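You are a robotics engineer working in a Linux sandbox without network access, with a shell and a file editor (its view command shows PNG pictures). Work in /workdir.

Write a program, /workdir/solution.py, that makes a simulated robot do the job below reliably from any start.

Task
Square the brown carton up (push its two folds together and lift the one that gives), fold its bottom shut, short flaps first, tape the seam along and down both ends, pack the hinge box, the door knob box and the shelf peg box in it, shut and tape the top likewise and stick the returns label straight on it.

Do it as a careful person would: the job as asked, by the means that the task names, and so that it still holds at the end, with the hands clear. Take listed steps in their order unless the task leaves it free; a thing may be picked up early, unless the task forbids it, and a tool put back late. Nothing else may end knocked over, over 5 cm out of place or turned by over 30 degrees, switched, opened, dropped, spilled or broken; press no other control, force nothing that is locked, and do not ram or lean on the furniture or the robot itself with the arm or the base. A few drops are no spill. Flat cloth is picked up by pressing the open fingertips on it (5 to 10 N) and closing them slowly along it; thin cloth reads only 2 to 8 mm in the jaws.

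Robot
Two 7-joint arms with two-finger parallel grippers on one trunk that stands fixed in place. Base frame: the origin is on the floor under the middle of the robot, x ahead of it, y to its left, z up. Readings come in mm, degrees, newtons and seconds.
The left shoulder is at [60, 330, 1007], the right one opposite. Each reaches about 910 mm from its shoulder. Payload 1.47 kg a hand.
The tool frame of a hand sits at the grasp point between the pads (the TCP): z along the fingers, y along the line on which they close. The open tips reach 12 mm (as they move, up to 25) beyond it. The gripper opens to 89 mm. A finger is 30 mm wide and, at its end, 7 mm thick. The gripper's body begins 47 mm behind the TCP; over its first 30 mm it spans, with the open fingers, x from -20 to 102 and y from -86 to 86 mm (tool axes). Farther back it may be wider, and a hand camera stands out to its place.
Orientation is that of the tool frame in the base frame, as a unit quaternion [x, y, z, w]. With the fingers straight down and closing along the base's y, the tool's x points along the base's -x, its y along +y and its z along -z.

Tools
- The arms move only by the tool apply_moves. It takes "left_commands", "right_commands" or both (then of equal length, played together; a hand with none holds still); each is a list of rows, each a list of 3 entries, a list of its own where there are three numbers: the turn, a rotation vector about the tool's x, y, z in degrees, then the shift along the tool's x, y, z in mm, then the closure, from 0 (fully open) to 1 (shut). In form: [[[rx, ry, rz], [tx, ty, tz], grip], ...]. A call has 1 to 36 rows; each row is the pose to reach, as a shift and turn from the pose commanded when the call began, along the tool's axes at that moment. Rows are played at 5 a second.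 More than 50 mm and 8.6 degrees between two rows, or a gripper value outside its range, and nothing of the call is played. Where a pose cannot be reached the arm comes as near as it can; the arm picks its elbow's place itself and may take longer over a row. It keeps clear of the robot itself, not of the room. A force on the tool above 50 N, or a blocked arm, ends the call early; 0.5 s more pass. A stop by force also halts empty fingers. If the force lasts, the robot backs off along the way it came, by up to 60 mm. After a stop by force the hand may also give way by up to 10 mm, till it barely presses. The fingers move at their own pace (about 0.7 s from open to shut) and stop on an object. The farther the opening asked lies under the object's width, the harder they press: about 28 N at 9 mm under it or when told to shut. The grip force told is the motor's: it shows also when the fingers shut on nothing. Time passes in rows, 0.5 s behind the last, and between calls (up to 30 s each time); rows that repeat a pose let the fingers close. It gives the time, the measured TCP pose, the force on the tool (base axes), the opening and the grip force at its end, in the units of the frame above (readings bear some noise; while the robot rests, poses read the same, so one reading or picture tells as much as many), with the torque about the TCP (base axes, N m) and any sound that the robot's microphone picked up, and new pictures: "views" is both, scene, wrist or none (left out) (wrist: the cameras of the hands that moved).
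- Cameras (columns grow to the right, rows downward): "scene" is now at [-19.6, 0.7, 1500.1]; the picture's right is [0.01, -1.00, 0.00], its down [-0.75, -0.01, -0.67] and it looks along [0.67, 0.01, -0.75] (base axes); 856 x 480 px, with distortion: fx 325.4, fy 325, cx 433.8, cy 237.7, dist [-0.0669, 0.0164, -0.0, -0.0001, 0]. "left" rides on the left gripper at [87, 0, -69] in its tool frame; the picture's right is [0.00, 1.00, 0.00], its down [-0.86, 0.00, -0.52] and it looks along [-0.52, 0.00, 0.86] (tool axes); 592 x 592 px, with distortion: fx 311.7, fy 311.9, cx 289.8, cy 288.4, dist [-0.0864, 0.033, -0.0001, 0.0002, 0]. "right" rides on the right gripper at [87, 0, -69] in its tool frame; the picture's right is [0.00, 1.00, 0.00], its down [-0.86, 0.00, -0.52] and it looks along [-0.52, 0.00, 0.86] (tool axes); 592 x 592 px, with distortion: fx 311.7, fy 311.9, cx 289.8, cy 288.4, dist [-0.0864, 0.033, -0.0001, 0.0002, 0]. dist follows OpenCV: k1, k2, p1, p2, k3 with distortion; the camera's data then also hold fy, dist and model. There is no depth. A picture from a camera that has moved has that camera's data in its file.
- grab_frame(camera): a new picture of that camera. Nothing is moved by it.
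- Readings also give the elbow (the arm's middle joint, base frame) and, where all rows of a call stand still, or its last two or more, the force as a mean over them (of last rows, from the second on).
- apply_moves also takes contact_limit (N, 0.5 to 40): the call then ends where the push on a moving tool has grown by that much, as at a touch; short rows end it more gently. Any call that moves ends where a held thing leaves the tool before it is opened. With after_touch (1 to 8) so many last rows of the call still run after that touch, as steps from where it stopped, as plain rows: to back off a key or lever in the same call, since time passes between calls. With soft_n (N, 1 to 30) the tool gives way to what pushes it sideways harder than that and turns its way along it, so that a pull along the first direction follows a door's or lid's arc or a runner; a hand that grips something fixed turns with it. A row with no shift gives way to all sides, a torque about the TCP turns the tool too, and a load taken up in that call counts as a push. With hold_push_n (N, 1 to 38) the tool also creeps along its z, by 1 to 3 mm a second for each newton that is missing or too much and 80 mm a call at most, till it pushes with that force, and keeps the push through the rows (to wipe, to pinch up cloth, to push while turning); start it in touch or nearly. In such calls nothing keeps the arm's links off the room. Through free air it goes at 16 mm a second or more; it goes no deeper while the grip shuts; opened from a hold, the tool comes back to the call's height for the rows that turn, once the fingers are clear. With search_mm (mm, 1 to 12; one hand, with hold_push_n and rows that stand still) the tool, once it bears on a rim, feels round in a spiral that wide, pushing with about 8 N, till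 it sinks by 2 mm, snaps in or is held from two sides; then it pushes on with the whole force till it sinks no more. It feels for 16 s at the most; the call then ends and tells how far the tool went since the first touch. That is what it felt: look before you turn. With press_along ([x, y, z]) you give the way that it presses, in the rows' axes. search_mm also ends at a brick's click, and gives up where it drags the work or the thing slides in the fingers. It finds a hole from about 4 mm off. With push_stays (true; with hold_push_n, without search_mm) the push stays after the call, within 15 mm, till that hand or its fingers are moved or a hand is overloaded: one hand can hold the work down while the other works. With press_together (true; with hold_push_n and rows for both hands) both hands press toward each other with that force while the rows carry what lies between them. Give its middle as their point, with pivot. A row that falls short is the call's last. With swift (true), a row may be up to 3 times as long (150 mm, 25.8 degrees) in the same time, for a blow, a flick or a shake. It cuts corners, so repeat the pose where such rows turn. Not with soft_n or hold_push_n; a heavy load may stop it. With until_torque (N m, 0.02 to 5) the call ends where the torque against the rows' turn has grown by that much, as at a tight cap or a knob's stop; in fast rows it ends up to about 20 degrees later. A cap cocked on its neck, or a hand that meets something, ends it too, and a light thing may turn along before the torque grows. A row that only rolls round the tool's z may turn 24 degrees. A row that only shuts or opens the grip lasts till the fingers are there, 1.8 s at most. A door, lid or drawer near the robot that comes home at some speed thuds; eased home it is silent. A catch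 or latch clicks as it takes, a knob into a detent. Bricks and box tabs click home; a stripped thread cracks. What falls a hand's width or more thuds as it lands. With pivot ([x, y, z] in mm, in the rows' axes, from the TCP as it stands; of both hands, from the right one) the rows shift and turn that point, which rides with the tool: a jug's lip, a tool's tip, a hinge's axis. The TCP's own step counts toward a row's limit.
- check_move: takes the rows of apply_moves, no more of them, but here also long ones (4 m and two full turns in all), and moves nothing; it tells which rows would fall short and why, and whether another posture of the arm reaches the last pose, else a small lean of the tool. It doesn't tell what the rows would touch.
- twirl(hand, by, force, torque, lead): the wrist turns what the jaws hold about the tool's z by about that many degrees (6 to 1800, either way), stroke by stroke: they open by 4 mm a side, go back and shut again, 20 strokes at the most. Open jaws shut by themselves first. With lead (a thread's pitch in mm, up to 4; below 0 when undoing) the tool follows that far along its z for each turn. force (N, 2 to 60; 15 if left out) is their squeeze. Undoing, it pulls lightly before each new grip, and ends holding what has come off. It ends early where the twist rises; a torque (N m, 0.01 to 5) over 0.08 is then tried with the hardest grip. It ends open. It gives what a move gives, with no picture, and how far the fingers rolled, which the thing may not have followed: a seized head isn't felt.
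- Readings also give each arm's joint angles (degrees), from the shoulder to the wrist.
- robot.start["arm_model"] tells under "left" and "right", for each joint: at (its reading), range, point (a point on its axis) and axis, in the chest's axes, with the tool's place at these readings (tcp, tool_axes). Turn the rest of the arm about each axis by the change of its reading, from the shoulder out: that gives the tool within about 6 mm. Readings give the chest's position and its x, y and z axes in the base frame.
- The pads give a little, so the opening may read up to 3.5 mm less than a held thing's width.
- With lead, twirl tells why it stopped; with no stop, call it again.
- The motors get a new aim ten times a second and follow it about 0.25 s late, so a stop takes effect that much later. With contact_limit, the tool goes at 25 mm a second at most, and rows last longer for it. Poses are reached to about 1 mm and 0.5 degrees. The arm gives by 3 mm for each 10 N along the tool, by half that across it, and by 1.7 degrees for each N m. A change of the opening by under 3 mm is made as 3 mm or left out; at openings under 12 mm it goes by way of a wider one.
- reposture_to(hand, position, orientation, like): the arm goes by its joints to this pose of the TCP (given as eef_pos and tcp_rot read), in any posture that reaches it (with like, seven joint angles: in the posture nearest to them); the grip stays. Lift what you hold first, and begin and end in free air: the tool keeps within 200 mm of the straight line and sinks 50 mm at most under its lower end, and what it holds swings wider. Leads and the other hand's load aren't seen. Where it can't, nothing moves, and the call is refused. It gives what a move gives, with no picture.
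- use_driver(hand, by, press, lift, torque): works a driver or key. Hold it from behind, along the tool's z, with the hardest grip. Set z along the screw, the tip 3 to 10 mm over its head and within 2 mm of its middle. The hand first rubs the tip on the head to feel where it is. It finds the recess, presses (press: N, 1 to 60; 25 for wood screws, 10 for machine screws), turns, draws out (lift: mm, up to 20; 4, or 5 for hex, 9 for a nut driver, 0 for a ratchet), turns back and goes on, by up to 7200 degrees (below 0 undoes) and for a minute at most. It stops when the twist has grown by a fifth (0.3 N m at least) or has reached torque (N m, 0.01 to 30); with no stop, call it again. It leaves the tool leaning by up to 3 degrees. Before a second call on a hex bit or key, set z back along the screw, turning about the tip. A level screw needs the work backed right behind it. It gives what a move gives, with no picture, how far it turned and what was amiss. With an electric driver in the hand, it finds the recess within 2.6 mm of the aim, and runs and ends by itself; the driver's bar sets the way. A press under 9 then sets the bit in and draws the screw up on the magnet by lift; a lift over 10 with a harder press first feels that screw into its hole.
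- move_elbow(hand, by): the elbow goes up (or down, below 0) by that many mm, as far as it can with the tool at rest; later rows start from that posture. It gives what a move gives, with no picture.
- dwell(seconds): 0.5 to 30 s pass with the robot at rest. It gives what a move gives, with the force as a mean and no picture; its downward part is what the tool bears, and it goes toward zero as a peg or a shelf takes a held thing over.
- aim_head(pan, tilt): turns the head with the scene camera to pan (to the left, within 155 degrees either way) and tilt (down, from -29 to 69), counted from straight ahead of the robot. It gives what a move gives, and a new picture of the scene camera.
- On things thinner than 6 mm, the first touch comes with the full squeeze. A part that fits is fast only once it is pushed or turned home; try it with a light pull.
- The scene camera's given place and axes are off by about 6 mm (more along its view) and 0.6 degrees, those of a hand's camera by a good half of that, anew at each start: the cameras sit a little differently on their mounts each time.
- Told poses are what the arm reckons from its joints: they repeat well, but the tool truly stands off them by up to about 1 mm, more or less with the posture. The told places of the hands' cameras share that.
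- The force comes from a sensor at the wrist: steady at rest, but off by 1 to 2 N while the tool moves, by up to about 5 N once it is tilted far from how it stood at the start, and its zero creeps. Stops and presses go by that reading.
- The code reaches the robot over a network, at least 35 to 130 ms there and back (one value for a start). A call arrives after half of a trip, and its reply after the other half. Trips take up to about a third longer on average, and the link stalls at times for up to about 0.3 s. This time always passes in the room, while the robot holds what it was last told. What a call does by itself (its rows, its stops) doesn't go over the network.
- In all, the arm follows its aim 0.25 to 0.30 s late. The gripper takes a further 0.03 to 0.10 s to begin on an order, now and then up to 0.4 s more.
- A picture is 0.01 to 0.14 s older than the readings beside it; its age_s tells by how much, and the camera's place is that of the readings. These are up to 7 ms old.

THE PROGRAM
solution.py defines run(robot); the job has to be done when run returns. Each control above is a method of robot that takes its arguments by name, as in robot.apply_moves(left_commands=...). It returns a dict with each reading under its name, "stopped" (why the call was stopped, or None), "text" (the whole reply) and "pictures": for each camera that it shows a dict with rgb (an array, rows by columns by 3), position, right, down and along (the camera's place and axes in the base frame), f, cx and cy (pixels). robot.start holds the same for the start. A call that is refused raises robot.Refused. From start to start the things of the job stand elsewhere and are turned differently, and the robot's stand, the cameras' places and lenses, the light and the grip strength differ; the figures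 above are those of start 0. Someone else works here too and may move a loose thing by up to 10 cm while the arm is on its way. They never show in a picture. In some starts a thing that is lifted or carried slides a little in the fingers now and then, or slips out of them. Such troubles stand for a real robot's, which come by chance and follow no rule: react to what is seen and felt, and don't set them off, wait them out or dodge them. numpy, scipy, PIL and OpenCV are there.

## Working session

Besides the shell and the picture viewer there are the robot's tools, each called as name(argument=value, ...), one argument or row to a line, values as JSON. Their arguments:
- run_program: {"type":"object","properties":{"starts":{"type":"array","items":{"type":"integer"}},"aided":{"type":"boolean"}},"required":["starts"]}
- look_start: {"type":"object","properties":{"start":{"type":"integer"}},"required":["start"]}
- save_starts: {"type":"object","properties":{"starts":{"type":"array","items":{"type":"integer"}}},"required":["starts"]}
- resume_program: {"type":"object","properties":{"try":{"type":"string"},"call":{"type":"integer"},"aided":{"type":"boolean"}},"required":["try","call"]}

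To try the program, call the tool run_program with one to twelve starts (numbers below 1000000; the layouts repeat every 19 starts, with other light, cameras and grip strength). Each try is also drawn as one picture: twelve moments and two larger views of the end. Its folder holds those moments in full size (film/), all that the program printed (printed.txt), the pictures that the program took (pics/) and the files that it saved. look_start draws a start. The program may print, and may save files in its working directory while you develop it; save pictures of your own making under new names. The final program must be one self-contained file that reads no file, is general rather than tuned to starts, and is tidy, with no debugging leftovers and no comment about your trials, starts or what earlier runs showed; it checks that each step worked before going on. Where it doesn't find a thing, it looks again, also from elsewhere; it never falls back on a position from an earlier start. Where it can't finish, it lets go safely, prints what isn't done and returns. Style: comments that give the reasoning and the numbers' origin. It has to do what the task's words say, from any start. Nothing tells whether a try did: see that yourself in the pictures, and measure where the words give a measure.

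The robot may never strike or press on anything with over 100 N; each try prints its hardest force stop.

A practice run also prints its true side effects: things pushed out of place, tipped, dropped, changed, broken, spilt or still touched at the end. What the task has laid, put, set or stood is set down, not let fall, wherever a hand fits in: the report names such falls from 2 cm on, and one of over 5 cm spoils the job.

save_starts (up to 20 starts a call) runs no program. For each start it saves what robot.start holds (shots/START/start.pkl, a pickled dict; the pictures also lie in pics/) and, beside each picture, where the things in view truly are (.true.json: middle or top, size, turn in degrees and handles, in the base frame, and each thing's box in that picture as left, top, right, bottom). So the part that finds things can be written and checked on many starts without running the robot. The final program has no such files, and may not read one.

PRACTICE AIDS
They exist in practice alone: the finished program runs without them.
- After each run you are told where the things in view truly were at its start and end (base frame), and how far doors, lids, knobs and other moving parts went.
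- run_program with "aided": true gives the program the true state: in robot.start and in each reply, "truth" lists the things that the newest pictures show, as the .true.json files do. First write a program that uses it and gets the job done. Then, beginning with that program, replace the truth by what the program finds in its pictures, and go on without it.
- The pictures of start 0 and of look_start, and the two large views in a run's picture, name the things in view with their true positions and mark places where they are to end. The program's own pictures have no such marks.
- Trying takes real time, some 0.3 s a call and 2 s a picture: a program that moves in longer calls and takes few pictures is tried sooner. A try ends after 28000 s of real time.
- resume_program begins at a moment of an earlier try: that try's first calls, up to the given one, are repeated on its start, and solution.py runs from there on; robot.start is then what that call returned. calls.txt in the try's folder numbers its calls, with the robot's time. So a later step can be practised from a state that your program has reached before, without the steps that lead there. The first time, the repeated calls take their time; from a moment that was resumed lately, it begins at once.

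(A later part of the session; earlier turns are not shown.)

```bash
cd /workdir; sed -n 431,860p src/07_job.py
```

```text
            z = BENCH + 248 * sin(angle) + height * cos(angle) + 15 * sin(angle) ** 0.5
            way.append((at_height(place, z), turn(UP, wrap(site.yaw - tube.yaw) * angle / 90)
                        @ turn(tube.along, -max(angle, 22)) @ level))
        before = (*shifted(start, -60 * start[1][:, 2]), closure(36))
        self.come_down({LEFT: [before, start, *way]}, 100)
        require(not body.go(LEFT, start, step=15, contact_limit=4), "the fingers met the flap's edge")
        body.go(LEFT, (*shifted(start, 16 * UP), 1), step=5)
        body.grip(0, LEFT)
        require(self.holds(CARD, LEFT), 'the fingers missed the flap')
        body.go(LEFT, *way, step=20)
        require(self.holds(CARD, LEFT), 'the flap slipped out')
        body.shift({LEFT: -24 * UP}, step=3, contact_limit=2)
        self.unpinch(LEFT)
        self.carton = standing
        require(len(self.see_carton(tube).state) > 4, 'the carton does not stand')

    def shear(self):
        """Leans the walls over the other way by as much as they spring back, till they stay square."""
        body, carton = self.body, self.see_carton()
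        skew = carton.state[3]
        far = at_height(carton.place + 77 * heading(carton.yaw + skew), BENCH + 228)

        def near(angle):
            return fingertips(far - 154 * heading(carton.yaw + angle) + 55 * carton.along,
                              leaning(-carton.along, 30, -carton.along))

        hold = fingertips(far - 64 * carton.along, leaning(carton.along, 39, carton.along))
        if abs(skew - 90) > 5:
            beyond = 154 if skew < 90 else 45
            way = [near(angle) for angle in np.r_[np.linspace(skew, beyond, 20), np.linspace(beyond, 90, 10)]]
            self.pinch({LEFT: [hold], RIGHT: way})
            body.go(RIGHT, *way, step=15)
            self.unpinch(*HANDS)
            self.carton = standing_carton(self.rim, far - 77 * carton.across, carton.yaw)
            skew = self.see_carton().state[3]
        require(abs(skew - 91) < 9, 'the carton is not square')

    def bring_to_taping(self):
        """Slides it by its short flaps, turned short by the 6 degrees that folding turns it on."""
        carton, site = self.see_carton(), self.sites['taping']
        goal = carton.moved(*site.place[:2], site.yaw - 5)
        ways = {}
        for hand in HANDS:      # the fingers lean away from the shoulder, which lengthens the reach
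            place = carton.at(-SIDE[hand] * 112, 0, self.rim + 45)
            lean = 20 * self.body.outward(hand, place) @ carton.across
            ways[hand] = riding(fingertips(place, leaning(carton.across, lean, -SIDE[hand] * carton.across)),
                                carton, goal)
        self.pinch(ways)
        self.body.move(ways, step=20, swing=5)
        self.unpinch(*HANDS)
        self.carton = goal
        require(is_at(self.see_carton(), goal, 25, 10), 'the carton has not come along')

    def fold_short_flaps(self):
        body, carton = self.body, self.see_carton()
        ways = {hand: short_flap_way(carton, self.rim, hand) for hand in HANDS}
        self.come_down(ways, 45)
        body.move(ways, step=15)
        body.shift({hand: 8 * SIDE[hand] * carton.along for hand in HANDS})
        body.shift({hand: 80 * UP + 20 * SIDE[hand] * carton.along for hand in HANDS}, step=15)
        self.rise(110, *HANDS)
        self.expect(95, 95)
        views = self.carton_views() + self.from_above(carton.place, self.rim + 300)
        carton = self.see_carton(views=views)
        for end in (-112, 112):     # from above, a flap that still stood would hide the bench beyond it
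            blade = [carton.at(end, t, self.rim + z) for t in range(-50, 51, 10) for z in (45, 55, 65)]
            if views[-1].shows('card', blade).mean() > 0.75:
                self.expect(0, 0)
                raise Trouble('a short flap still stands')

    # ------------------------------------------------------------ taping

    def slide_gun_home(self):
        """Pinches its handle from above, and slides it by a quarter turn at most."""
        body, gun, home = self.body, self.gun, self.gun_home
        goal = gun.moved(*home.place[:2], gun.yaw + np.clip(wrap(home.yaw - gun.yaw), -90, 90))
        place = gun.at(30, 0, max(gun.corners()[0][:, 2].mean() + 6, BENCH + 32))
        sides = (-1,) if gun.corners()[1][:, 2].max() > BENCH + 70 else (1, -1)     # clear of a roll on edge
        ways = [riding((place, frame(-UP, side * gun.along)), gun, goal) for side in sides]
        self.handle_gun(body.easiest(RIGHT, ways), -UP)

    def roll_gun_back(self):
        """Twists it by its handle beyond the point where it tips on to its next side."""
        gun, handle = self.gun, self.gun.corners()[0].mean(0)
        # the lift keeps the lower finger's knuckle off the bench
        twist, lift = {1: (-55, 22), 2: (-78, 42), 3: (55, 22)}[round(gun.state[3] / 90)]
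        grasp = gun.at(12, 0, max(handle[2] + 4, BENCH + 32)), gun_grasp(gun)[1]
        way = [shifted(swung(grasp, handle, gun.along, twist * share), lift * share * UP)
               for share in np.linspace(0, 1, 6)]
        self.handle_gun(way, way[-1][1][:, 2])

    def handle_gun(self, way, inward):
        body = self.body
        self.come_down({RIGHT: [(*way[0], closure(60)), *way]}, 120)
        body.grip(0, RIGHT)
        require(self.holds((17, 36), RIGHT), 'the fingers missed the handle')
        body.go(RIGHT, *way, step=8, swing=4)
        body.grip(46, RIGHT)
        body.shift({RIGHT: -50 * inward}, step=10)
        self.rise(200, RIGHT)
        self.take_stock()

    def right_gun(self):
        """After a fall it may lie on any side, and where the hand cannot come at it from behind."""
        for _ in range(6):
            grasp = gun_grasp(self.gun)
            lean = angle_between(grasp[1], self.body.arms[RIGHT].within_reach(grasp)[1])
            if self.gun_home and (lean > 1 or not is_at(self.gun, self.gun_home, 200, 55)):
                self.slide_gun_home()
            elif len(self.gun.state) > 3:
                self.roll_gun_back()
            else:
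                return
        raise Trouble('the gun does not lie ready')

    def take_gun(self, work):
        """Takes it in a posture that serves for the work too, and for the ways there and back."""
        body, grasp = self.body, gun_grasp(self.gun)
        body.travel({RIGHT: [shifted(grasp, 170 * UP), grasp, *carrying(grasp, work[0], self.carton)[::2],
                             *work, *carrying(work[-1], grasp, self.carton)[::2]]})
        for _ in range(7):
            self.gun = self.find_again(self.gun, self.look(RIGHT))
            grasp = gun_grasp(self.gun)
            off = body.aim[RIGHT][0] - grasp[0]
            if norm(off[:2]) > 12:
                body.go(RIGHT, shifted(body.aim[RIGHT], (150 - off[2]) * UP), shifted(grasp, 150 * UP))
            elif off[2] > 70:
                body.go(RIGHT, shifted(grasp, 55 * UP), step=25)
            else:
                break
        body.go(RIGHT, shifted(grasp, 22 * UP), shifted(grasp, -8 * UP), step=3, contact_limit=2)
        require(norm(body.pose(RIGHT)[0] - grasp[0]) < 7, 'the palm did not meet the handle')
        body.grip(0, RIGHT)
        require(self.holds((18, 25), RIGHT), 'the handle is not between the fingers')
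        body.load[RIGHT] = body.width(RIGHT)
        self.gun_home = self.gun_home or self.gun       # also after a fall it goes back to its place
        self.gun_rest = riding(body.pose(RIGHT), self.gun, self.gun_home)[-1]

    def see_grip(self):
        """The gun may have slid in the fingers, and each degree of droop puts the tape 3.6 off the seam."""
        gun = best_fit([held_gun(self.body.pose(RIGHT), z) for z in (-1, 12)], self.look(RIGHT), 14)
        require(gun.match > 0.6, 'the gun sits askew in the fingers')
        return gun_grip(*gun.state[4:])

    def carry_gun(self, goal):
        lift, *way = carrying(self.body.aim[RIGHT], goal, self.carton)
        self.body.go(RIGHT, lift, step=8)
        self.body.go(RIGHT, *way, step=25, swing=6)

    def return_gun(self):
        body, rest = self.body, self.gun_rest
        self.carry_gun(rest)
        body.go(RIGHT, shifted(rest, 40 * UP), step=25)
        body.go(RIGHT, shifted(rest, -6 * UP), step=3, contact_limit=3)
        del body.load[RIGHT]
        self.gun, self.gun_home = self.gun_home, None
        body.grip(53, RIGHT)
        body.shift({RIGHT: 170 * UP}, step=30)

    def shut_and_tape(self):
        self.right_gun()
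        if min(self.carton.state[6:]) > 68 and not self.tape_fault():
            if self.gun_home:       # the gun has slipped on its way back
                self.take_gun([shifted(gun_grasp(self.gun_home), 60 * UP)])
                self.return_gun()
            return
        body, carton, top = self.body, self.see_carton(), self.rim + 2
        ways = long_flap_ways(carton, self.rim)
        self.come_down(ways, 60 - min(0, *carton.state[6:]) * 0.6)
        unloaded = body.force(LEFT)
        require(not body.move(ways, step=15, contact_limit=20), 'the long flaps do not give')
        body.shift({RIGHT: 100 * UP - 60 * carton.across})
        body.press(LEFT, 12, unloaded)
        self.carton = carton.moved(*carton.place[:2], carton.yaw + 4, carton.state[3], *SHUT)
        self.stand_back(at_height(carton.place, top - 40), RIGHT)
        views = self.look(RIGHT, 'scene') + self.from_above(carton.at(130, -30, 0), top + 290)
        carton = self.see_carton(views=views)
        require(min(carton.state[6:]) > 75, 'the long flaps are not down')

        work = sum(taping_ways(GUN_GRIP, carton, top), [])
        self.take_gun(work)
        body.press(LEFT, 12, unloaded)      # a touch of one hand takes the push out of both
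        self.carry_gun(work[0])
        body.settle(RIGHT)
        down, far_end, first_stretch, seam, near_end, tear_off, back = taping_ways(self.see_grip(), carton, top)

        def roll(way, inward, newtons):
            """The tape sticks only where the roller presses, so it feels for each wall, and goes
            on from where it has found it."""
            body.press(RIGHT, newtons, weight, inward)
            felt = inward * (inward @ (body.aim[RIGHT][0] - way[0][0]))
            body.go(RIGHT, *[shifted(pose, felt) for pose in way], step=5)

        body.go(RIGHT, *down, step=15, swing=4)
        weight = body.force(RIGHT)
        roll(far_end, -carton.along, 7.5)       # a new strip takes from about 4 N on
        body.go(RIGHT, *first_stretch, step=4)
        # The tape now holds the flaps; the left hand makes way, and holds the carton against the roller.
        body.shift({LEFT: 70 * UP - 10 * carton.along + 20 * carton.across})
        R = frame(0.3 * carton.along - carton.across - 1.1 * UP, carton.along)
        self.come_down({LEFT: [fingertips(carton.at(-30, 58, top + 18), R)]}, 50)
        body.press(LEFT, 11, body.force(LEFT))
        body.go(RIGHT, *seam, step=6)
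        for _ in range(6):      # it is still on the top if the carton has slid along
            if body.force(RIGHT)[2] - weight[2] > 6:
                body.shift({RIGHT: -10 * carton.along}, step=5)
        weight = body.force(RIGHT)
        roll(near_end, carton.along, 6)
        with suppress(Shortfall):       # the robot keeps the hand clear of the left forearm
            body.go(RIGHT, *tear_off, step=10)
        body.shift({LEFT: 60 * UP - 25 * carton.along})
        self.stand_back(at_height(carton.place, top - 40), LEFT)
        body.go(RIGHT, *back, step=20)
        self.return_gun()
        self.seen = None
        fault = self.tape_fault()
        require(not fault, fault)

    def tape_fault(self):
        """Says what is amiss with the tape, if anything."""
        carton, top = self.see_carton(), self.rim + 2
        if min(carton.state[6:]) < 68:      # loose, they spring back to about 53
            return 'the flaps have sprung open'
        # from beyond the far end the camera, which is tilted towards the fingers, sees that wall
        pose = fingertips(carton.at(165, 0, top + 35), leaning(carton.along, 12, carton.along), FULL_OPENING)
        self.body.travel({RIGHT: [shifted(pose, 60 * UP), pose]})
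        self.body.go(RIGHT, pose)
        views = self.views + self.look(RIGHT)
        self.rise(70, RIGHT)
        strips = {'along the seam': (UP, [carton.at(s, 0, top) for s in range(-100, 101, 10)])}
        for end, side in (('near', -1), ('far', 1)):
            strips[f'down the {end} end'] = side * carton.along, [
                carton.at(side * 114, 0, top - z) for z in range(12, 37, 4)]

        def contrast(view, strip):      # 0.2 in the shade and 1 in the light, if it covers both flaps
            return np.min([np.mean([view.warmth(strip + side * t * carton.across)
                                    - view.warmth(strip + side * (t + 38) * carton.across)
                                    for t in (7, 10, 13)], axis=0) for side in (-1, 1)], axis=0)

        for where, (normal, strip) in strips.items():
            seen = [contrast(view, strip) > 0.08 for view in views
                    if unit(view.camera()[0] - strip[0]) @ normal > 0.2]
            if np.any(seen, axis=0).mean() < 0.85:
                return f'no tape is seen {where}'
        return None

    # ------------------------------------------------------------ the other way up

    def is_turned_over(self):
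        """Its outline is the same either way up; the tape's leg on the near wall tells which."""
        carton = self.see_carton(self.carton.moved(*self.sites['packing'].state))
        high, low = self.views[-1].warmth([carton.at(-114, 0, z) for z in (BOTTOM_RIM - 25, BENCH + 25)])
        rim, flaps = (TOP_RIM, (0, 0, 0, 0)) if low > high else (BOTTOM_RIM, SHUT)
        self.carton = self.seen = standing_carton(rim, carton.place, carton.yaw, carton.state[3], flaps)
        return low > high

    def turn_over(self):
        """Between the hands' open fingertips it is turned along x, lifted and rolled end over end."""
        if self.is_turned_over():
            return
        body, carton, site = self.body, self.carton, self.sites['packing']
        middle = at_height(carton.place, BENCH + 112)       # just over the lower flaps' hinges
        aloft = at_height(site.place, BENCH + 212)

        def turning(hand, yaw, gap=0):      # one fingertip, 51 from the middle, pushes it round
            shift = SIDE[hand] * (51 * (X - heading(yaw)) + (79 + gap) * heading(yaw + 90))
            return on_wall(middle + shift, hand, 45, half=0)

        ways = {hand: [turning(hand, carton.yaw, 25),
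                       *[turning(hand, yaw) for yaw in np.linspace(carton.yaw, 0, 8)],
                       on_wall(middle, hand, 45), on_wall(middle + 100 * UP, hand, 45),
                       *[on_wall(aloft, hand, raised) for raised in np.linspace(45, 0, 9)],
                       *[on_wall(aloft, hand, 0, turn(Y, roll) @ UP) for roll in range(6, 181, 6)],
                       *[on_wall(aloft, hand, raised, -UP) for raised in np.linspace(-5, -65, 11)],
                       on_wall(aloft - 125 * UP, hand, -65, -UP)] for hand in HANDS}
        self.come_down(ways, 130)
        body.move({hand: way[1:10] for hand, way in ways.items()}, step=6)
        body.move({hand: way[10:] for hand, way in ways.items()}, step=25)
        body.shift({hand: -22 * UP for hand in HANDS}, step=4)
        body.shift({hand: 20 * SIDE[hand] * Y for hand in HANDS}, step=7)
        self.rise(170, *HANDS)
        self.seen = None
        require(self.is_turned_over(), 'the carton has not turned over')

    def spread_long_flaps(self):
        """Bent out by 102 they stay at about 45, which leaves the gripper room. The light carton
        would follow the finger, so the other hand holds it back from inside, as low as it can."""
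        for hand, other in (HANDS, HANDS[::-1]):
            carton = self.see_carton()
            folds, out = dict(zip(HANDS, carton.state[6:])), SIDE[hand] * carton.across
            if folds[hand] < -35:
                continue
            hinge = carton.at(0, 0, self.rim + 2) + 77 * out
            way = [pushing(hinge + 55 * (UP * cos(fold) - out * sin(fold)),
                           -out * cos(fold) - UP * sin(fold), leaning(-out, 20, out))
                   for fold in np.r_[np.linspace(folds[hand] + 16, -102, 14), np.linspace(-90, -20, 7)]]
            height = -12 if folds[other] < -35 else 18      # on the wall, or low on its upright flap
            stop = pushing(hinge - 152 * out + height * UP, out, leaning(out, 6, -out))
            ways = {hand: way, other: [shifted(stop, 14 * out)] + [stop] * (len(way) - 1)}
            self.come_down(ways, 95)
            self.body.move(ways, step=15)
            self.body.shift({other: 10 * out})
            self.rise(120, *HANDS)
            self.expect(*carton.state[4:6], *{**folds, hand: -45}.values())
            self.see_carton(carton)
        require(max(self.carton.state[6:]) < -25, 'the flaps have not stayed apart')

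    # ------------------------------------------------------------ the label

    def stick_label(self):
        """Takes it by its free end, sets its far end down and lays it back along the seam."""
        body, carton, top = self.body, self.see_carton(), self.rim + 2

        def over(along, height, side, opening=0):
            R = label_grip(carton.along, 45, side)
            return fingertips(carton.at(along, -34, top + height), R, opening)

        def grasp(side):
            return fingertips(self.label.at(-43, 0, FEEDER_TOP), label_grip(self.label.along, 25, side), 30)

        def laying(side):       # 97 from the fingertips to the far end, which stays where it first touches
            return ([over(0, height, side) for height in (150, 95, 78)]
                    + [over(57 - 97 * cos(slope), 97 * sin(slope), side) for slope in (40, 25, 12)])

        way = body.easiest(LEFT, [[shifted(grasp(side), -60 * self.label.along + 150 * UP), grasp(side),
                                   shifted(grasp(side), 180 * UP), *laying(side), over(-110, 80, side)]
                                  for side in (1, -1)])
        side = np.sign(way[0][1][:, 0] @ self.label.across)
        body.travel({LEFT: way})
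        label = self.find_again(self.label, self.look(LEFT, 'scene'))
        require(is_at(label, self.label, 120, 181), 'the label is no longer on its feeder')
        self.label = label.moved(*label.place[:2], wrap(label.yaw, 180))
        pose, ahead = grasp(side), self.label.along
        body.go(LEFT, shifted(pose, -60 * ahead + 15 * UP), step=25)
        touched = body.go(LEFT, shifted(pose, -25 * ahead), pose, step=8, contact_limit=4)
        require(not touched, 'the fingers met the feeder')
        body.grip(0, LEFT)
        require(self.holds((0.1, 4), LEFT), 'the label is not between the fingers')
        body.go(LEFT, *[shifted(pose[:2], along * ahead + height * UP)      # peels it off its liner
                        for along, height in ((0, 10), (8, 30), (25, 60), (30, 100), (0, 180))], step=10)
        body.go(LEFT, laying(side)[0], step=25)
        body.go(LEFT, *laying(side)[1:], step=6)
        body.go(LEFT, over(-40, 14, side, 14), step=3)
        body.grip(14, LEFT)
        body.go(LEFT, over(-70, 15, side, 14), step=3)
        body.go(LEFT, over(-110, 80, side, 14), step=10)
        self.seen = None
        self.see_label()

    def see_label(self):
        carton = self.see_carton()
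        label = label_sheet(self.rim + 2).moved(*carton.at(0, -34, 0)[:2], carton.yaw)
        label = self.find_again(label, self.views, self.fixtures())
        require(is_at(label, carton, 60, 181), 'the label is not on the carton')
        return label

    def press_label(self):
        body, label, carton, top = self.body, self.see_label(), self.carton, self.rim + 2
        along = label.along * np.sign(label.along @ carton.along)
        dabs = [fingertips(at_height(label.place, top + 14) + s * along, leaning(along, 8, along), 40)
                for s in (42, 14, -14, -42)]
        self.come_down({RIGHT: dabs}, 80)
        for dab in dabs:
            body.go(RIGHT, dab)
            body.shift({RIGHT: -24 * UP}, step=3, contact_limit=5)
            body.go(RIGHT, dab)
        self.rise(80, RIGHT)
        self.seen = None
        require(abs(wrap(self.see_label().yaw - self.carton.yaw, 180)) < 6, 'the label lies askew')

    def steps(self):
        def closing(end):
            return [(f'turning the carton to shut its {end}', self.bring_to_taping),
                    (f"folding the {end}'s short flaps", self.fold_short_flaps),
                    (f'shutting and taping the {end}', self.shut_and_tape)]

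        # Two boxes lie side by side on the short flaps, 9 over the bench; the third lies on them.
        # They stay within 56 of the middle, since the top's short flaps swing in that far; so the
        # inner finger meets the first box's top when the second is within 10 of its place.
        return [('finding the things', self.survey),
                ('clearing room for the carton', self.clear_the_way),
                ('squaring the carton up', self.square_up),
                ('standing it up', self.stand_up),
                ('setting its walls square', self.shear),
                *closing('bottom'),
                ('turning it over', self.turn_over),
                ('spreading its flaps', self.spread_long_flaps),
                ('packing the hinge box', lambda: self.pack('hinge box', -28, BENCH + 9)),
                ('packing the door knob box', lambda: self.pack('door knob box', 30.5, BENCH + 9)),
                ('packing the shelf peg box', lambda: self.pack('shelf peg box', 0, BENCH + 45)),
                *closing('top'),
                ('sticking the label on', self.stick_label),
                ('pressing the label down', self.press_label)]


def attempt(robot, text, action):
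    try:
        action()
        return True
    except (Trouble, robot.Refused) as trouble:
        print(f'Trouble in {text}: {trouble}')
        return False


def persist(robot, job, text, step):
    """Tries a step again after trouble, as long as the hands get free."""
    for _ in range(8):
        if attempt(robot, text, step):
            return True
        risen = any(attempt(robot, 'letting go', job.let_go) for _ in range(3))
        if job.body.load:
            break
        if risen and job.sites:
            attempt(robot, 'looking round', job.take_stock)
    return False


def run(robot):
    job = Job(robot)
    steps = job.steps()
    for index, (text, step) in enumerate(steps):
        if not persist(robot, job, text, step):
            print('Not done:', '; '.join(text for text, _ in steps[index:]))
            return
    print('The carton is packed, taped and labelled.')
```

```bash
cd /workdir; diff /tmp/src_0300/07_job.py src/07_job.py; diff /tmp/src_0300/06_hands.py src/06_hands.py; diff /tmp/src_0300/03_body.py src/03_body.py; cat dev/e40.py; cat dev/M; cat dev/T.sh; cat dev/L
```

```text
69,71c69,71
<     def locate(self, thing, views, taken):
<         """Someone may have moved it meanwhile, so it is also searched for."""
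<         return best_fit([thing.moved(*thing.state), search(thing, views, self.bench, taken)], views, 10)
---
>     def locate(self, thing, views, taken, radius=np.inf):
>         return best_fit([thing.moved(*thing.state), search(thing, views, self.bench, taken, radius)],
>                         views, 10)
74,75c74,76
<         found = self.locate(thing, views, taken)
<         require(found.match > 0.3, 'a thing is not seen where it lay, nor near by')
---
>         """Someone may have moved it by 100 meanwhile. In the hand's shade a quarter of its outline shows."""
>         found = self.locate(thing, views, taken, 140)
>         require(found.match > 0.22, 'a thing is not seen where it lay, nor near by')
202a204
>             body.travel({RIGHT: [shifted(self.gun_rest, 200 * UP), self.gun_rest]})
293c295
<         body.grip(body.load.pop(LEFT) + 8, LEFT)
---
>         body.grip(body.load.pop(LEFT) + 5, LEFT)      # wider, a finger would shove its neighbour
328c330
<         carton = self.see_carton(views=self.look(RIGHT, 'scene'))
---
>         carton = self.see_carton(views=self.look(LEFT, RIGHT, 'scene'))
544c546,547
<     def take_gun(self):
---
>     def take_gun(self, work):
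>         """Takes it in a posture that serves for the work too, and for the ways there and back."""
546c549,550
<         body.travel({RIGHT: [shifted(grasp, 170 * UP), grasp, shifted(grasp, 250 * UP)]})
---
>         body.travel({RIGHT: [shifted(grasp, 170 * UP), grasp, *carrying(grasp, work[0], self.carton)[::2],
>                              *work, *carrying(work[-1], grasp, self.carton)[::2]]})
570a575,579
>     def carry_gun(self, goal):
>         lift, *way = carrying(self.body.aim[RIGHT], goal, self.carton)
>         self.body.go(RIGHT, lift, step=8)
>         self.body.go(RIGHT, *way, step=25, swing=6)
> 
573c582
<         body.travel({RIGHT: [shifted(rest, 200 * UP), rest]})
---
>         self.carry_gun(rest)
585,586c594
<                 self.take_gun()
<                 self.rise(200, RIGHT)
---
>                 self.take_gun([shifted(gun_grasp(self.gun_home), 60 * UP)])
602c610,611
<         self.take_gun()
---
>         work = sum(taping_ways(GUN_GRIP, carton, top), [])
>         self.take_gun(work)
604,607c613,615
<         body.shift({RIGHT: 50 * UP}, step=8)
<         body.shift({RIGHT: 200 * UP}, step=25)
<         body.travel({RIGHT: sum(taping_ways(GUN_GRIP, carton, top), [])})
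<         down, far_end, first_stretch, seam, near_end, tear_off, up = taping_ways(self.see_grip(), carton, top)
---
>         self.carry_gun(work[0])
>         body.settle(RIGHT)
>         down, far_end, first_stretch, seam, near_end, tear_off, back = taping_ways(self.see_grip(), carton, top)
635c643
<         body.go(RIGHT, *up, step=15)
---
>         body.go(RIGHT, *back, step=20)
810,811c818,819
<                 ('packing the hinge box', lambda: self.pack('hinge box', -29, BENCH + 9)),
<                 ('packing the door knob box', lambda: self.pack('door knob box', 30, BENCH + 9)),
---
>                 ('packing the hinge box', lambda: self.pack('hinge box', -28, BENCH + 9)),
>                 ('packing the door knob box', lambda: self.pack('door knob box', 30.5, BENCH + 9)),
120a121,137
> def carrying(start, goal, carton):
>     """The tool's way with the gun, low over the bench and the carton, so that a fall does little harm.
>     As the gun turns, its nose is kept from swinging out to the leaflet at the back of the bench."""
>     def outline(place, R):
>         hull = np.vstack([at_height(point, z) for point in np.vstack(GUN) for z in (-29, 29)])
>         return place + (hull - GUN_GRIP[0]) @ GUN_GRIP[1] @ R.T
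> 
>     top, way = carton.corners()[0][:, 2].max(), []
>     limits = np.linspace(*[outline(*pose[:2])[:, 0].max() for pose in (start, goal)], 13)
>     for (place, R), limit in zip([start[:2], *between(start, goal, 12)], limits):
>         place = place - X * max(0, outline(place, R)[:, 0].max() - limit)
>         points = outline(place, R)
>         over = (np.abs((points - carton.place) @ turn(UP, carton.yaw))[:, :2] < (165, 135)).all(1)
>         way.append((place + UP * max(0, *(np.where(over, top + 35, BENCH + 60) - points[:, 2])), R))
>     return way
> 
> 
123c140
<     and over the near edge, down that wall, away, which cuts the tape, and up.
---
>     and over the near edge, down that wall, away, which cuts the tape, and back over the top.
134c151
<         [(190, 90, 30), (150, 20, 15), (140, -LEG, 8), (133, -LEG, 8)],
---
>         [(185, 50, 28), (150, 20, 15), (140, -LEG, 8), (133, -LEG, 8)],
141c158
<         [(-231, -3, 52), (-231, 77, 45)])]
---
>         [(-231, -3, 52), (-231, 62, 47), (90, 62, 28)])]
exec(open('/workdir/dev/mock.py').read().split("def mock(")[0])
def job(L):
    st=pickle.load(open(f'/workdir/shots/{L}/start.pkl','rb')); r=Fake(st); j=Job(r)
    S,j.bench,_=pickle.load(open(f'/workdir/dev/lay{L}.pkl','rb'))
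    j.gun=tape_gun().moved(*S['gun']); j.label=label_sheet(FEEDER_TOP).moved(*S['label'][:2],wrap(S['label'][2],180)); f=S['flat']
    j.carton=flat_carton().moved(*f[:2],wrap(f[2]+90,180)-90); j.boxes={n:small_box(n).moved(*S[n]) for n in BOXES}; j.choose_sites(); return j
if __name__=='__main__':
  for L in range(19):
    j=job(L); b=j.body; arm=b.arms[RIGHT]; s=j.sites['taping']; out=[]
    for rim in (BOTTOM_RIM,TOP_RIM):
        c=standing_carton(rim,s.place,s.yaw); T=sum(taping_ways(GUN_GRIP,c,rim+2),[]); g=gun_grasp(j.gun)[:2]
        porch=b.porch(RIGHT,T[0]); Q=arm.postures(porch); a=arm.follow(Q,porch,T)[1]
        up=shifted(g,100*UP)
        way=[g,up,(T[0][0]*.5+up[0]*.5+40*UP,between(up,T[0],2)[0][1]),*T,(T[-1][0]*.5+up[0]*.5+60*UP,between(up,T[-1],2)[0][1]),up,g]
        Q=arm.postures(up); k=[arm.follow(Q,up,w)[1] for w in (way[:4],way[:-3],way)]; i=k[2].argmin()
        out.append(f'tape {a.min():.1f} all {k[0][i]:.1f} {k[1][i]:.1f} {k[2][i]:.1f} (n<2: {(k[2]<2).sum()}/{len(Q)}) q={Q[i].round()}')
    print(L,j.gun.state.round(),s.state,*out,sep=' | ')
#!/bin/bash
cd /workdir; export OMP_NUM_THREADS=1
python3 dev/mock.py $1 0 1 2 3 4 5 6 7 8 9 > /tmp/m1.txt 2>&1 & python3 dev/mock.py $1 10 11 12 13 14 15 16 17 18 > /tmp/m2.txt 2>&1; wait; cat /tmp/m1.txt /tmp/m2.txt | sed 's/  */ /g;s/\[ /[/g' | cut -c1-170
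T () 
{ 
    awk -v a=$2 -v b=$3 '{n=substr($1,2)+0; if(n>=a&&n<=b)print}' runs/$1/trace.txt | sed 's/  */ /g;s/\[ /[/g;s/ app / /;s/ w=0.0//g' | cut -c1-170
}
#!/bin/bash
# L [n newest runs] [grep -v pattern]
cd /workdir; for d in $(ls -d runs/* | tail -${1:-1}); do echo "== $d"; grep -vE "${2:-hops}" $d/log.txt | sed 's/  */ /g;s/\[ /[/g' | cut -c1-${3:-200}; done
```

```bash
cd /workdir; cat dev/mock.py; cat dev/ov.py; cat dev/ov2.py; cat dev/mk3.sh; python3 dev/e40.py
```

```text
exec(open('/workdir/dev/o2.py').read())
class Fake:
    class Refused(Exception): pass
    def __init__(s, start):
        s.start=dict(start); s.arm={h:Arm(start,h) for h in HANDS}; s.q={h:np.array([start[h+'_joint angles']],float) for h in HANDS}
        s.cmd={h:(np.array(start[h+'_eef_pos']),Rotation.from_quat(start[h+'_tcp_rot']).as_matrix()) for h in HANDS}; s.w={h:88.8 for h in HANDS}; s.n=0; s.rows=0; s.reset(); s.trace=[]; s.plan={h:'' for h in HANDS}
    def reset(s): s.worst={h:(0,'') for h in HANDS}; s.hops={h:0 for h in HANDS}
    def rep(s):
        r={'text':'','stopped':None}; s.n+=1
        for h in HANDS:
            p,R,_,_=s.arm[h].forward(s.q[h]); r[h+'_eef_pos']=p[0]; r[h+'_tcp_rot']=Rotation.from_matrix(R[0]).as_quat(); r[h+'_ft_force']=np.zeros(3); r[h+'_width']=s.w[h]; r[h+'_joint angles']=s.q[h][0]
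        return r
    def apply_moves(s,**kw):
        for h in HANDS:
            if h+'_commands' not in kw: continue
            p0,R0=s.cmd[h]; a=s.arm[h]
            for rv,t,g in kw[h+'_commands']:
                assert -1e-9<=g<=1,g
                pose=(p0+R0@t,R0@Rotation.from_rotvec(rv,degrees=True).as_matrix()); s.rows+=1
                assert norm(pose[0]-s.cmd[h][0])<50 and angle_between(pose[1],s.cmd[h][1])<8.6,(norm(pose[0]-s.cmd[h][0]),angle_between(pose[1],s.cmd[h][1]))
                q,miss,JJ,pts=a.approach(s.q[h],pose,4); s.q[h]=q; s.cmd[h]=pose; s.w[h]=88.8*(1-g)
                room=np.minimum(q-a.low,a.high-q).min(); ag=np.sqrt(abs(np.linalg.eigvalsh(JJ)[0,0])); el=pts[0,3]-a.shoulder
                c={'miss':max(0,miss[0]-1)*2,'lim':max(0,15-room)/5,'sing':max(0,.16-ag)*20,'low':max(0,60-el[2])/40,'in':max(0,-max(90,el[0])-a.side*el[1])/30}
                if sum(c.values())>s.worst[h][0]:
                    f=sys._getframe()
                    while f.f_back and (not isinstance(f.f_locals.get('self'),Job) or f.f_code.co_name in ('rise','come_down','pinch','unpinch')): f=f.f_back
                    s.worst[h]=(sum(c.values()),f"{max(c,key=c.get)}@{f.f_code.co_name}+{f.f_lineno-f.f_code.co_firstlineno} p={pose[0].round().astype(int)} q={q[0].round().astype(int)} {s.plan[h]}")
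        return s.rep()
    def reposture_to(s,hand,position,like,orientation):
        s.q[hand]=np.array([like]); s.cmd[hand]=(np.array(position),Rotation.from_quat(orientation).as_matrix()); s.hops[hand]+=1; return s.rep()
def require(c,t): pass
Job.look=lambda s,*c:[]
Job.see_carton=lambda s,*r,views=None:(views is not None or s.carton_views(), s.carton)[1]
Job.find_again=lambda s,t,v,k=():t
Job.holds=lambda *a:True
Job.see_grip=lambda s:GUN_GRIP
_dr=Job.drag
Job.drag=lambda s,h,t,g,*a:(t.colours[0]!='card' and print('  drag',t.colours[0],t.state.round(),g.state.round()),_dr(s,h,t,g,*a))
Body.press=lambda *a:None
class Dummy:
    def shows(s,*a): return np.ones(1)*.5
    def camera(s): return np.zeros(3),0
    def warmth(s,p): return np.zeros(len(p))
Job.look=lambda s,*c:[Dummy()]
def _ito(j):
    j.carton_views(); j.flips=getattr(j,'flips',0)+1
    if j.flips>1: j.carton=j.seen=standing_carton(TOP_RIM,j.sites['packing'].place,j.sites['packing'].yaw)
    return j.flips>1
Job.is_turned_over=_ito
Body.force=lambda s,h: (Fake.F if sys._getframe(1).f_code.co_name=='push' else np.zeros(3))
Fake.F=np.array([0,-20.,0])
_cp=Body.change_posture
def _cp2(b,hand,way):
    q0=b.joints(hand)[0]; n=b.robot.n; _cp(b,hand,way)
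    b.robot.plan[hand]=f"plan {b.burden(hand,b.joints(hand),b.aim[hand],way)[0]:.1f} hops {b.robot.n-n}"
Body.change_posture=_cp2
def mock(L,limit=1.0):
    st=pickle.load(open(f'/workdir/shots/{L}/start.pkl','rb')); r=Fake(st); j=Job(r)
    S,j.bench,_=pickle.load(open(f'/workdir/dev/lay{L}.pkl','rb'))
    j.gun=tape_gun().moved(*S['gun']); j.label=label_sheet(FEEDER_TOP).moved(*S['label'][:2],wrap(S['label'][2],180)); f=S['flat']
    j.carton=flat_carton().moved(*f[:2],wrap(f[2]+90,180)-90); j.boxes={n:small_box(n).moved(*S[n]) for n in BOXES}; j.choose_sites()
    j.body.travel({h:[(*camera_pose(vec(570,150 if h==LEFT else -420,1190),vec(577,142 if h==LEFT else -428,1090),heading(-50)),0)] for h in HANDS}); j.stand_back(vec(620,-150,720),*HANDS)
    if '-s' in sys.argv: print(L,'flat',j.carton.state.round().astype(int),*[x.state.round().astype(int) for x in j.sites.values()]); return
    for t,step in j.steps()[1:]:
        r.reset()
        try: step()
        except Trouble as e: h=LEFT if 'left' in str(e) else RIGHT; print(L,t[:28],'TROUBLE',h[0],r.worst[h][1]); break
        for h in HANDS:
            if r.worst[h][0]>limit: print(L,t[:28],h[0],f'{r.worst[h][0]:.1f}',r.worst[h][1])
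    if '-v' in sys.argv: print(L,'calls',r.n,'rows',r.rows)
if __name__=='__main__':
    for L in sys.argv[2:]:
        if L[0]!='-': mock(int(L),float(sys.argv[1]))


# ================================================================ DEV OVERLAY
import sys, pickle, base64, zlib, time, traceback
np.set_printoptions(precision=1, suppress=True, linewidth=200)
sys.stdout = open('log.txt', 'w', buffering=1)
TRACE = open('trace.txt', 'w', buffering=1)
class Spy:
    def __init__(s, robot, n=0):
        s.r = robot; s.n = n; s.start = robot.start; s.Refused = robot.Refused; s.T = {}; s.t = 0; s.keep = True; s.last = robot.start
    def __getattr__(s, name):
        f = getattr(s.r, name)
        def call(**kw):
            try: rep = f(**kw)
            except s.r.Refused as e:
                print(f'  REFUSED after #{s.n} {name}', str(e)[:200]); raise
            s.n += 1
            s.t = rep.get('time_s', s.t); s.text = rep['text'] if name != 'grab_frame' else getattr(s, 'text', '')
            if 'left_eef_pos' in rep:
                s.last = rep
                if name != 'grab_frame':
                    def tipof(h):
                        R = Rotation.from_quat(rep[f'{h}_tcp_rot']).as_matrix(); return np.array(rep[f'{h}_eef_pos']) + 25.6 * R[:, 2]
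                    TRACE.write(f"#{s.n} t={s.t:.0f} {name[:3]} " + ' '.join(f"|{h[0]} {tipof(h)} F={np.array(rep[h + '_ft_force'])} w={rep[h + '_width']}" for h in HANDS if f'{h}_commands' in kw or kw.get('hand') == h or norm(np.array(rep[h + '_ft_force'])) > 4) + (' STOP' if rep.get('stopped') else '') + '\n')
            if rep.get('stopped') and 'as much as' not in rep['stopped']: print(f'  STOP #{s.n}', rep['stopped'][:64])
            if 'heard:' in rep['text'] and set(rep['text'].partition('heard:')[2].partition('\n')[0].replace(',', ' ').split()) - {'rip', 'snap'}: print(f'  #{s.n} heard:', rep['text'].partition('heard:')[2].partition('\n')[0])
            for cam, pic in (rep.get('pictures') or {}).items():
                s.T.update({t['name']: t for t in rep.get('truth') or []})
                if s.keep:
                    cv2.imwrite(f'{s.n:04d}_{cam}.png', pic['rgb'][:, :, ::-1])
                    pickle.dump(({k: v for k, v in pic.items() if k != 'rgb'}, rep.get('truth')), open(f'{s.n:04d}_{cam}.pkl', 'wb'))
            return rep
        return call
def say(b, tag, hands=HANDS):
    print(f'  {tag} #{b.robot.n} t={b.robot.t:.0f}', *[f"|{h[0]} p={b.pose(h)[0].round()} e={b.pose(h)[0]-b.aim[h][0]} F={b.force(h)}" + (f" w={b.width(h)}" if 0.3 < b.width(h) < 88 else '') for h in hands])
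def snap(b, cam): return b.robot.grab_frame(camera=cam)['pictures'][cam]
def tr(b, *names):
    for n, t in b.robot.T.items():
        if any(k in n for k in names): print('    ', n, t.get('centre'), t.get('yaw'), t.get('tilt'), t.get('foot_top_z'), t.get('now', ''))
_cp = Body.change_posture
def _cp2(b, hand, way):
    n, q0 = b.robot.n, b.joints(hand)[0]; _cp(b, hand, way)
    st = b.burden(hand, b.joints(hand), b.aim[hand], way)[0]
    if b.robot.n > n and st > 6: print(f'  hops #{n}+{b.robot.n - n} {hand[0]}', q0.round().astype(int), '->', b.joints(hand)[0].round().astype(int), f'strain {st:.1f}')
    elif st > 6: print(f'  STRAIN #{n} {hand[0]} {st:.1f}', q0.round().astype(int))
Body.change_posture = _cp2
import io, marshal, types
def _dump(o):
    class P(pickle.Pickler):
        def persistent_id(s, x):
            if isinstance(x, type) and globals().get(x.__name__) is x: return ('g', x.__name__)
            if isinstance(x, types.FunctionType) and x.__globals__ is globals(): return ('f', marshal.dumps(x.__code__), _dump([c.cell_contents for c in x.__closure__ or ()]))
    f = io.BytesIO(); P(f).dump(o); return f.getvalue()
def _load(b):
    class U(pickle.Unpickler):
        def persistent_load(s, p):
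            return globals()[p[1]] if p[0] == 'g' else types.FunctionType(marshal.loads(p[1]), globals(), closure=tuple(types.CellType(v) for v in _load(p[2])))
    return U(io.BytesIO(b)).load()
def true_carton(T, c):
    if 'brown carton' not in T: return ''
    t = T['brown carton']; p = vec(*t['centre']); yaw = c.yaw + wrap(t['yaw'] - c.yaw, 180)
    th = [T[k]['now'] if 'back' not in k else 180 - T[k]['now'] for k in (f'brown carton {w} wall' for w in ('left', 'right', 'back')) if k in T]; th = th[0] if th else np.nan
    flipped = abs(wrap(t['yaw'] - c.yaw)) > 90; fl = ''
    if len(c.state) == 3: p = p + 75 * heading(yaw)
    elif len(c.state) > 4:
        if flipped: th = 180 - th
        p = p + 75 * heading(yaw + (90 if th != th else th)); e = 'top' if flipped else 'bottom'
        fl = [int(T[k]['now']) if k in T else '?' for k in (f'brown carton {w} {e} flap' for w in (('right', 'left') if flipped else ('left', 'right')) + ('back', 'front'))]
    return f"err {c.state[:3] - (*p[:2], yaw)} th={th:.0f} {fl} z={t['centre'][2]:.0f} tilt={t['tilt']}".replace("'", '')
_sc = Job.see_carton
def _sc2(j, *rivals, views=None):
    fresh = j.seen is not j.carton or views or rivals
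    if not views and j.seen is not j.carton: j.robot.T = {}
    exp = j.carton; t0 = time.process_time()
    try: c = _sc(j, *rivals, views=views)
    finally: open(f'{j.robot.n:04d}_fit.pkl', 'wb').write(_dump((exp, rivals, j.carton, [v.picture['n'] for v in views or j.views], j.mounts)))
    if fresh and (c.match < .55 or norm(c.place - exp.place) > 16 or abs(c.yaw - exp.yaw) > 6 or VERBOSE or (len(c.state) > 3 and np.abs(c.state[3:] - np.resize(exp.state[3:], len(c.state) - 3)).max() > 16)): print(f'  see #{j.robot.n} m={c.match:.2f} {c.state.round().astype(int)} d={norm(c.place - exp.place):.0f}/{c.yaw - exp.yaw:.0f}', true_carton(j.robot.T, c))
    return c
Job.see_carton = _sc2
_fa = Job.find_again
def _fa2(j, thing, views, taken=()):
    c = _fa(j, thing, views, taken)
    if norm(c.place - thing.place) > 6 or c.match < .4: print(f'  again #{j.robot.n} {c.colours[0]} m={c.match:.2f} {c.state} moved {norm(c.place - thing.place):.0f}')
    return c
Job.find_again = _fa2
_lk = Job.look
def _lk2(j, *cams):
    out = []
    for c in cams: out += _lk(j, c); out[-1].picture['n'] = f'{j.robot.n:04d}_{c}'
    return out
Job.look = _lk2
_cs = Job.choose_sites
def _cs2(j):
    _cs(j); print('  found', *[f'{t.state.round().astype(int)}{t.match:.2f}' for t in (j.gun, j.carton, j.label, *j.boxes.values())]); print('  sites', *[s.state.round().astype(int) for s in j.sites.values()])
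Job.choose_sites = _cs2
_st = Job.steps
RESUME = None
def _st2(j):
    def wrapped(i, text, step):
        def f():
            print(f'[{i}] #{j.robot.n}', end=' ')
            S = {k: v for k, v in vars(j).items() if k not in ('robot', 'body', 'views', 'seen')}
            if S['bench'] is not None: S['bench'] = np.c_[cv2.convexHull(S['bench'][:, :2].astype(np.float32))[:, 0]] @ np.eye(3)[:2]
            open(f'state_{j.robot.n}.pkl', 'wb').write(pickle.dumps((j.robot.n, i, _dump((S, j.body.aim, j.body.load)))))
            if i >= LAST: raise SystemExit
            try: step()
            except Trouble as e:
                print(f'  trouble #{j.robot.n}', j.body.pose(LEFT)[0].round(), j.body.pose(RIGHT)[0].round(), end=' '); 'short' in str(e) and print(j.robot.text[:300].split('time_s')[0], j.body.joints(LEFT).round(), j.body.joints(RIGHT).round()); j.robot.grab_frame(camera='scene'); TROUBLES.append(e)
                if len(TROUBLES) > ALLOW: print('TROUBLE', e); raise SystemExit
                raise
        return f
    first = 0
    if RESUME:
        j.robot.n, first, blob = pickle.loads(base64.b64decode(RESUME)); S, j.body.aim, j.body.load = _load(blob); vars(j).update(S)
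    return [(t, wrapped(i, t, s)) for i, (t, s) in enumerate(_st(j))][first:]
Job.steps = _st2
_run = run; T0 = time.time(); LAST = 99; ALLOW = 0; VERBOSE = 0; TROUBLES = []
def run(robot):
    if RESUME: robot.start['arm_model'] = MODEL
    try: _run(Spy(robot))
    except SystemExit: pass
    except Exception: traceback.print_exc(file=sys.stdout)
    print('end wall', round(time.time() - T0))
_pr = Body.press
def _pr2(b, hand, newtons, unloaded, way=-UP):
    p, n = b.aim[hand][0], b.robot.n; _pr(b, hand, newtons, unloaded, way)
    if (way[2] == 0 and not 13 < (b.aim[hand][0] - p) @ way < 27) or abs((b.aim[hand][0] - p) @ way) > 30: print(f'  press #{n}+{b.robot.n - n} {hand[0]} went {(b.aim[hand][0] - p) @ way:.1f}')
Body.press = _pr2

_sg = Job.see_grip
def _sg2(j):
    j.grip = g = _sg(j); pitch = np.degrees(np.arctan2(g[1][2, 0], g[1][0, 0])); tw = -yaw_of(g[1][:, 0])
    if abs(g[0][0] - 34) > 3 or abs(pitch - 47) > 1 or abs(tw) > 1 or VERBOSE: print(f'  grip #{j.robot.n} {g[0][::2]} pitch {pitch:.1f} twist {tw:.1f}')
    return g
Job.see_grip = _sg2
_dr = Job.drag
def _dr2(j, hand, thing, goal, over, n): print(f'  drag #{j.robot.n} {thing.colours[0]} {thing.state[:3].round()}->{goal.state[:3].round()}'); _dr(j, hand, thing, goal, over, n)
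Job.drag = _dr2
_ts = Job.take_stock
def _ts2(j): _ts(j); print(f'  stock #{j.robot.n}', *[f'{t.state.round().astype(int)}{t.match:.2f}' for t in (j.gun, *j.boxes.values())])
Job.take_stock = _ts2
_pk = Job.pack
def _pk2(j, name, along, floor):
    _pk(j, name, along, floor); T = j.robot.T
    if 'peg' in name and 'brown carton' in T:
        c = T['brown carton']; m = vec(*c['centre']) + 75 * heading(c['yaw'] - 90); yaw = wrap(c['yaw'], 180)
        print('  packed', *[f"{(vec(*T[k]['centre']) - m) @ heading(yaw):.0f}/z{T[k]['centre'][2]:.0f}/t{T[k]['tilt']}" for k in BOXES if k in T])
Job.pack = _pk2
#!/bin/bash
# mk3.sh [run callno] [LAST=n] [extra.py] : whole program with overlay, optionally resuming
cd /workdir; python3 - "$@" <<'P'
import sys,glob,pickle,base64,re
s=''.join(open(f).read() for f in sorted(glob.glob('src/0*.py')))+open('dev/ov.py').read()+open('dev/ov2.py').read()
a=sys.argv[1:]; rest=[x for x in a if '=' in x or x.endswith('.py')]; a=[x for x in a if x not in rest]
if a:
    d=sorted(glob.glob(f'runs/{a[0]}*'))[0]; n=int(d.split('start')[1].split('_')[0])
    s+='from numpy import array\nMODEL='+repr(pickle.load(open(f'shots/{n%19}/start.pkl','rb'))['arm_model'])+'\n'
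    s+='RESUME='+repr(base64.b64encode(open(f'{d}/state_{a[1]}.pkl','rb').read()))+'\n'; print(d)
for x in rest: s+=(open('dev/'+x).read() if x.endswith('.py') else x+'\n')
open('solution.py','w').write(s); compile(s,'s','exec')
P
0 | [ 571. -589.   10.] | [ 605. -170.  -35.] | tape 0.0 all 0.0 0.0 0.0 (n<2: 37/205) q=[ -16.   23.  -15.  118.   93.   32. -119.] | tape 1.5 all 0.0 1.6 1.6 (n<2: 11/205) q=[   3.   26.  -37.  119.   98.   40. -118.]
1 | [ 573. -587.   10.] | [ 605. -170.  -35.] | tape 0.0 all 0.0 0.0 0.0 (n<2: 37/205) q=[ -16.   23.  -15.  118.   93.   32. -119.] | tape 1.5 all 0.0 1.6 1.6 (n<2: 10/205) q=[   4.   27.  -37.  118.   98.   40. -118.]
2 | [ 572. -538.   10.] | [ 605. -170.  -35.] | tape 0.0 all 0.0 0.0 0.0 (n<2: 37/205) q=[ -10.   19.  -14.  123.   99.   28. -121.] | tape 1.5 all 0.0 1.6 1.6 (n<2: 10/205) q=[  14.   24.  -41.  123.  103.   37. -119.]
3 | [ 672. -635.   10.] | [ 641. -170.  -35.] | tape 0.7 all 0.0 0.7 0.7 (n<2: 63/205) q=[-58.  45.  38.  97.  37.  12. -82.] | tape 2.3 all 0.0 9.4 9.4 (n<2: 0/205) q=[   4.   49.  -47.   93.  100.   52. -103.]
4 | [ 521. -490.   10.] | [ 605. -170.  -35.] | tape 0.0 all 0.0 0.0 0.0 (n<2: 26/203) q=[  -5.    9.  -15.  135.  108.   25. -129.] | tape 1.5 all 0.0 1.6 1.6 (n<2: 11/203) q=[  24.   13.  -46.  136.  109.   30. -126.]
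5 | [ 622. -639.   10.] | [ 605. -170.  -35.] | tape 0.0 all 0.0 0.0 0.0 (n<2: 53/204) q=[ -29.   32.   -4.  103.   81.   31. -109.] | tape 1.5 all 0.0 1.6 1.6 (n<2: 11/204) q=[  -6.   37.  -32.  103.   93.   44. -110.]
6 | [ 522. -539.   10.] | [ 605. -170.  -35.] | tape 0.0 all 0.0 0.0 0.0 (n<2: 27/204) q=[  -5.   13.  -22.  132.  100.   31. -126.] | tape 1.5 all 0.0 1.6 1.6 (n<2: 10/204) q=[  15.   16.  -44.  132.  102.   36. -124.]
7 | [ 573. -586.   10.] | [ 605. -170.  -35.] | tape 0.0 all 0.0 0.0 0.0 (n<2: 37/205) q=[ -16.   23.  -15.  118.   93.   32. -119.] | tape 1.5 all 0.0 1.6 1.6 (n<2: 9/205) q=[   4.   27.  -37.  118.   98.   40. -118.]
8 | [ 523. -687.   10.] | [ 557. -278.  -55.] | tape 1.1 all 0.0 1.9 1.9 (n<2: 8/200) q=[ -36.   25.   -8.  114.   81.   39. -118.] | tape 2.1 all 0.0 3.1 3.1 (n<2: 0/200) q=[ -51.   25.    9.  114.   76.   34. -117.]
9 | [ 623. -589.   10.] | [ 593. -170.  -35.] | tape 0.0 all 0.0 0.0 0.0 (n<2: 70/204) q=[ -22.   29.   -5.  108.   87.   28. -112.] | tape 1.1 all 0.0 1.4 1.4 (n<2: 15/204) q=[  -2.   32.  -29.  109.   95.   38. -112.]
10 | [ 572. -687.   10.] | [ 533. -254.  -55.] | tape 1.8 all 0.0 2.7 2.7 (n<2: 0/201) q=[ -37.   30.   -3.  106.   78.   36. -113.] | tape 2.8 all 0.0 4.0 4.0 (n<2: 0/201) q=[ -64.   34.   30.  107.   60.   23. -106.]
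11 | [ 525. -639.   10.] | [ 605. -182.  -35.] | tape 0.0 all 0.0 0.0 0.0 (n<2: 40/199) q=[ -24.   21.  -16.  120.   88.   38. -121.] | tape 1.4 all 0.0 1.4 1.4 (n<2: 10/199) q=[   6.   30.  -51.  120.   97.   52. -120.]
12 | [ 572. -538.   10.] | [ 605. -170.  -35.] | tape 0.0 all 0.0 0.0 0.0 (n<2: 37/205) q=[ -10.   19.  -14.  123.   99.   28. -121.] | tape 1.5 all 0.0 1.6 1.6 (n<2: 9/205) q=[  14.   24.  -41.  123.  103.   37. -119.]
13 | [ 523. -638.   10.] | [ 617. -218.  -39.] | tape 0.3 all 0.0 0.3 0.3 (n<2: 34/199) q=[ -16.   22.  -24.  121.   90.   40. -121.] | tape 1.8 all 0.0 1.9 1.9 (n<2: 6/199) q=[   7.   29.  -51.  121.   97.   52. -120.]
14 | [ 575. -587.   10.] | [ 533. -206.  -51.] | tape 2.2 all 0.0 2.5 2.5 (n<2: 0/205) q=[ -30.   22.    1.  118.   89.   27. -119.] | tape 3.2 all 0.2 3.8 3.8 (n<2: 0/205) q=[ -58.   26.   33.  118.   80.   16. -117.]
15 | [ 572. -637.   10.] | [ 533. -266.  -55.] | tape 1.4 all 0.0 2.3 2.3 (n<2: 0/203) q=[ -31.   26.   -4.  112.   84.   33. -116.] | tape 2.6 all 0.0 3.6 3.6 (n<2: 0/203) q=[ -57.   28.   27.  113.   73.   22. -113.]
16 | [ 621. -637.   10.] | [ 605. -194.  -39.] | tape 0.4 all 0.0 0.4 0.4 (n<2: 51/204) q=[ -28.   32.   -4.  103.   82.   31. -110.] | tape 1.7 all 0.0 2.0 2.0 (n<2: 8/204) q=[ -17.   33.  -17.  103.   87.   36. -110.]
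17 | [ 521. -539.   10.] | [ 605. -170.  -35.] | tape 0.0 all 0.0 0.0 0.0 (n<2: 27/204) q=[  -5.   13.  -22.  132.  100.   30. -126.] | tape 1.5 all 0.0 1.6 1.6 (n<2: 12/204) q=[  15.   16.  -44.  132.  102.   36. -124.]
18 | [ 523. -537.   10.] | [ 605. -170.  -35.] | tape 0.0 all 0.0 0.0 0.0 (n<2: 27/204) q=[  -5.   13.  -22.  132.  101.   30. -126.] | tape 1.5 all 0.0 1.6 1.6 (n<2: 12/204) q=[  16.   16.  -45.  132.  103.   36. -124.]
```

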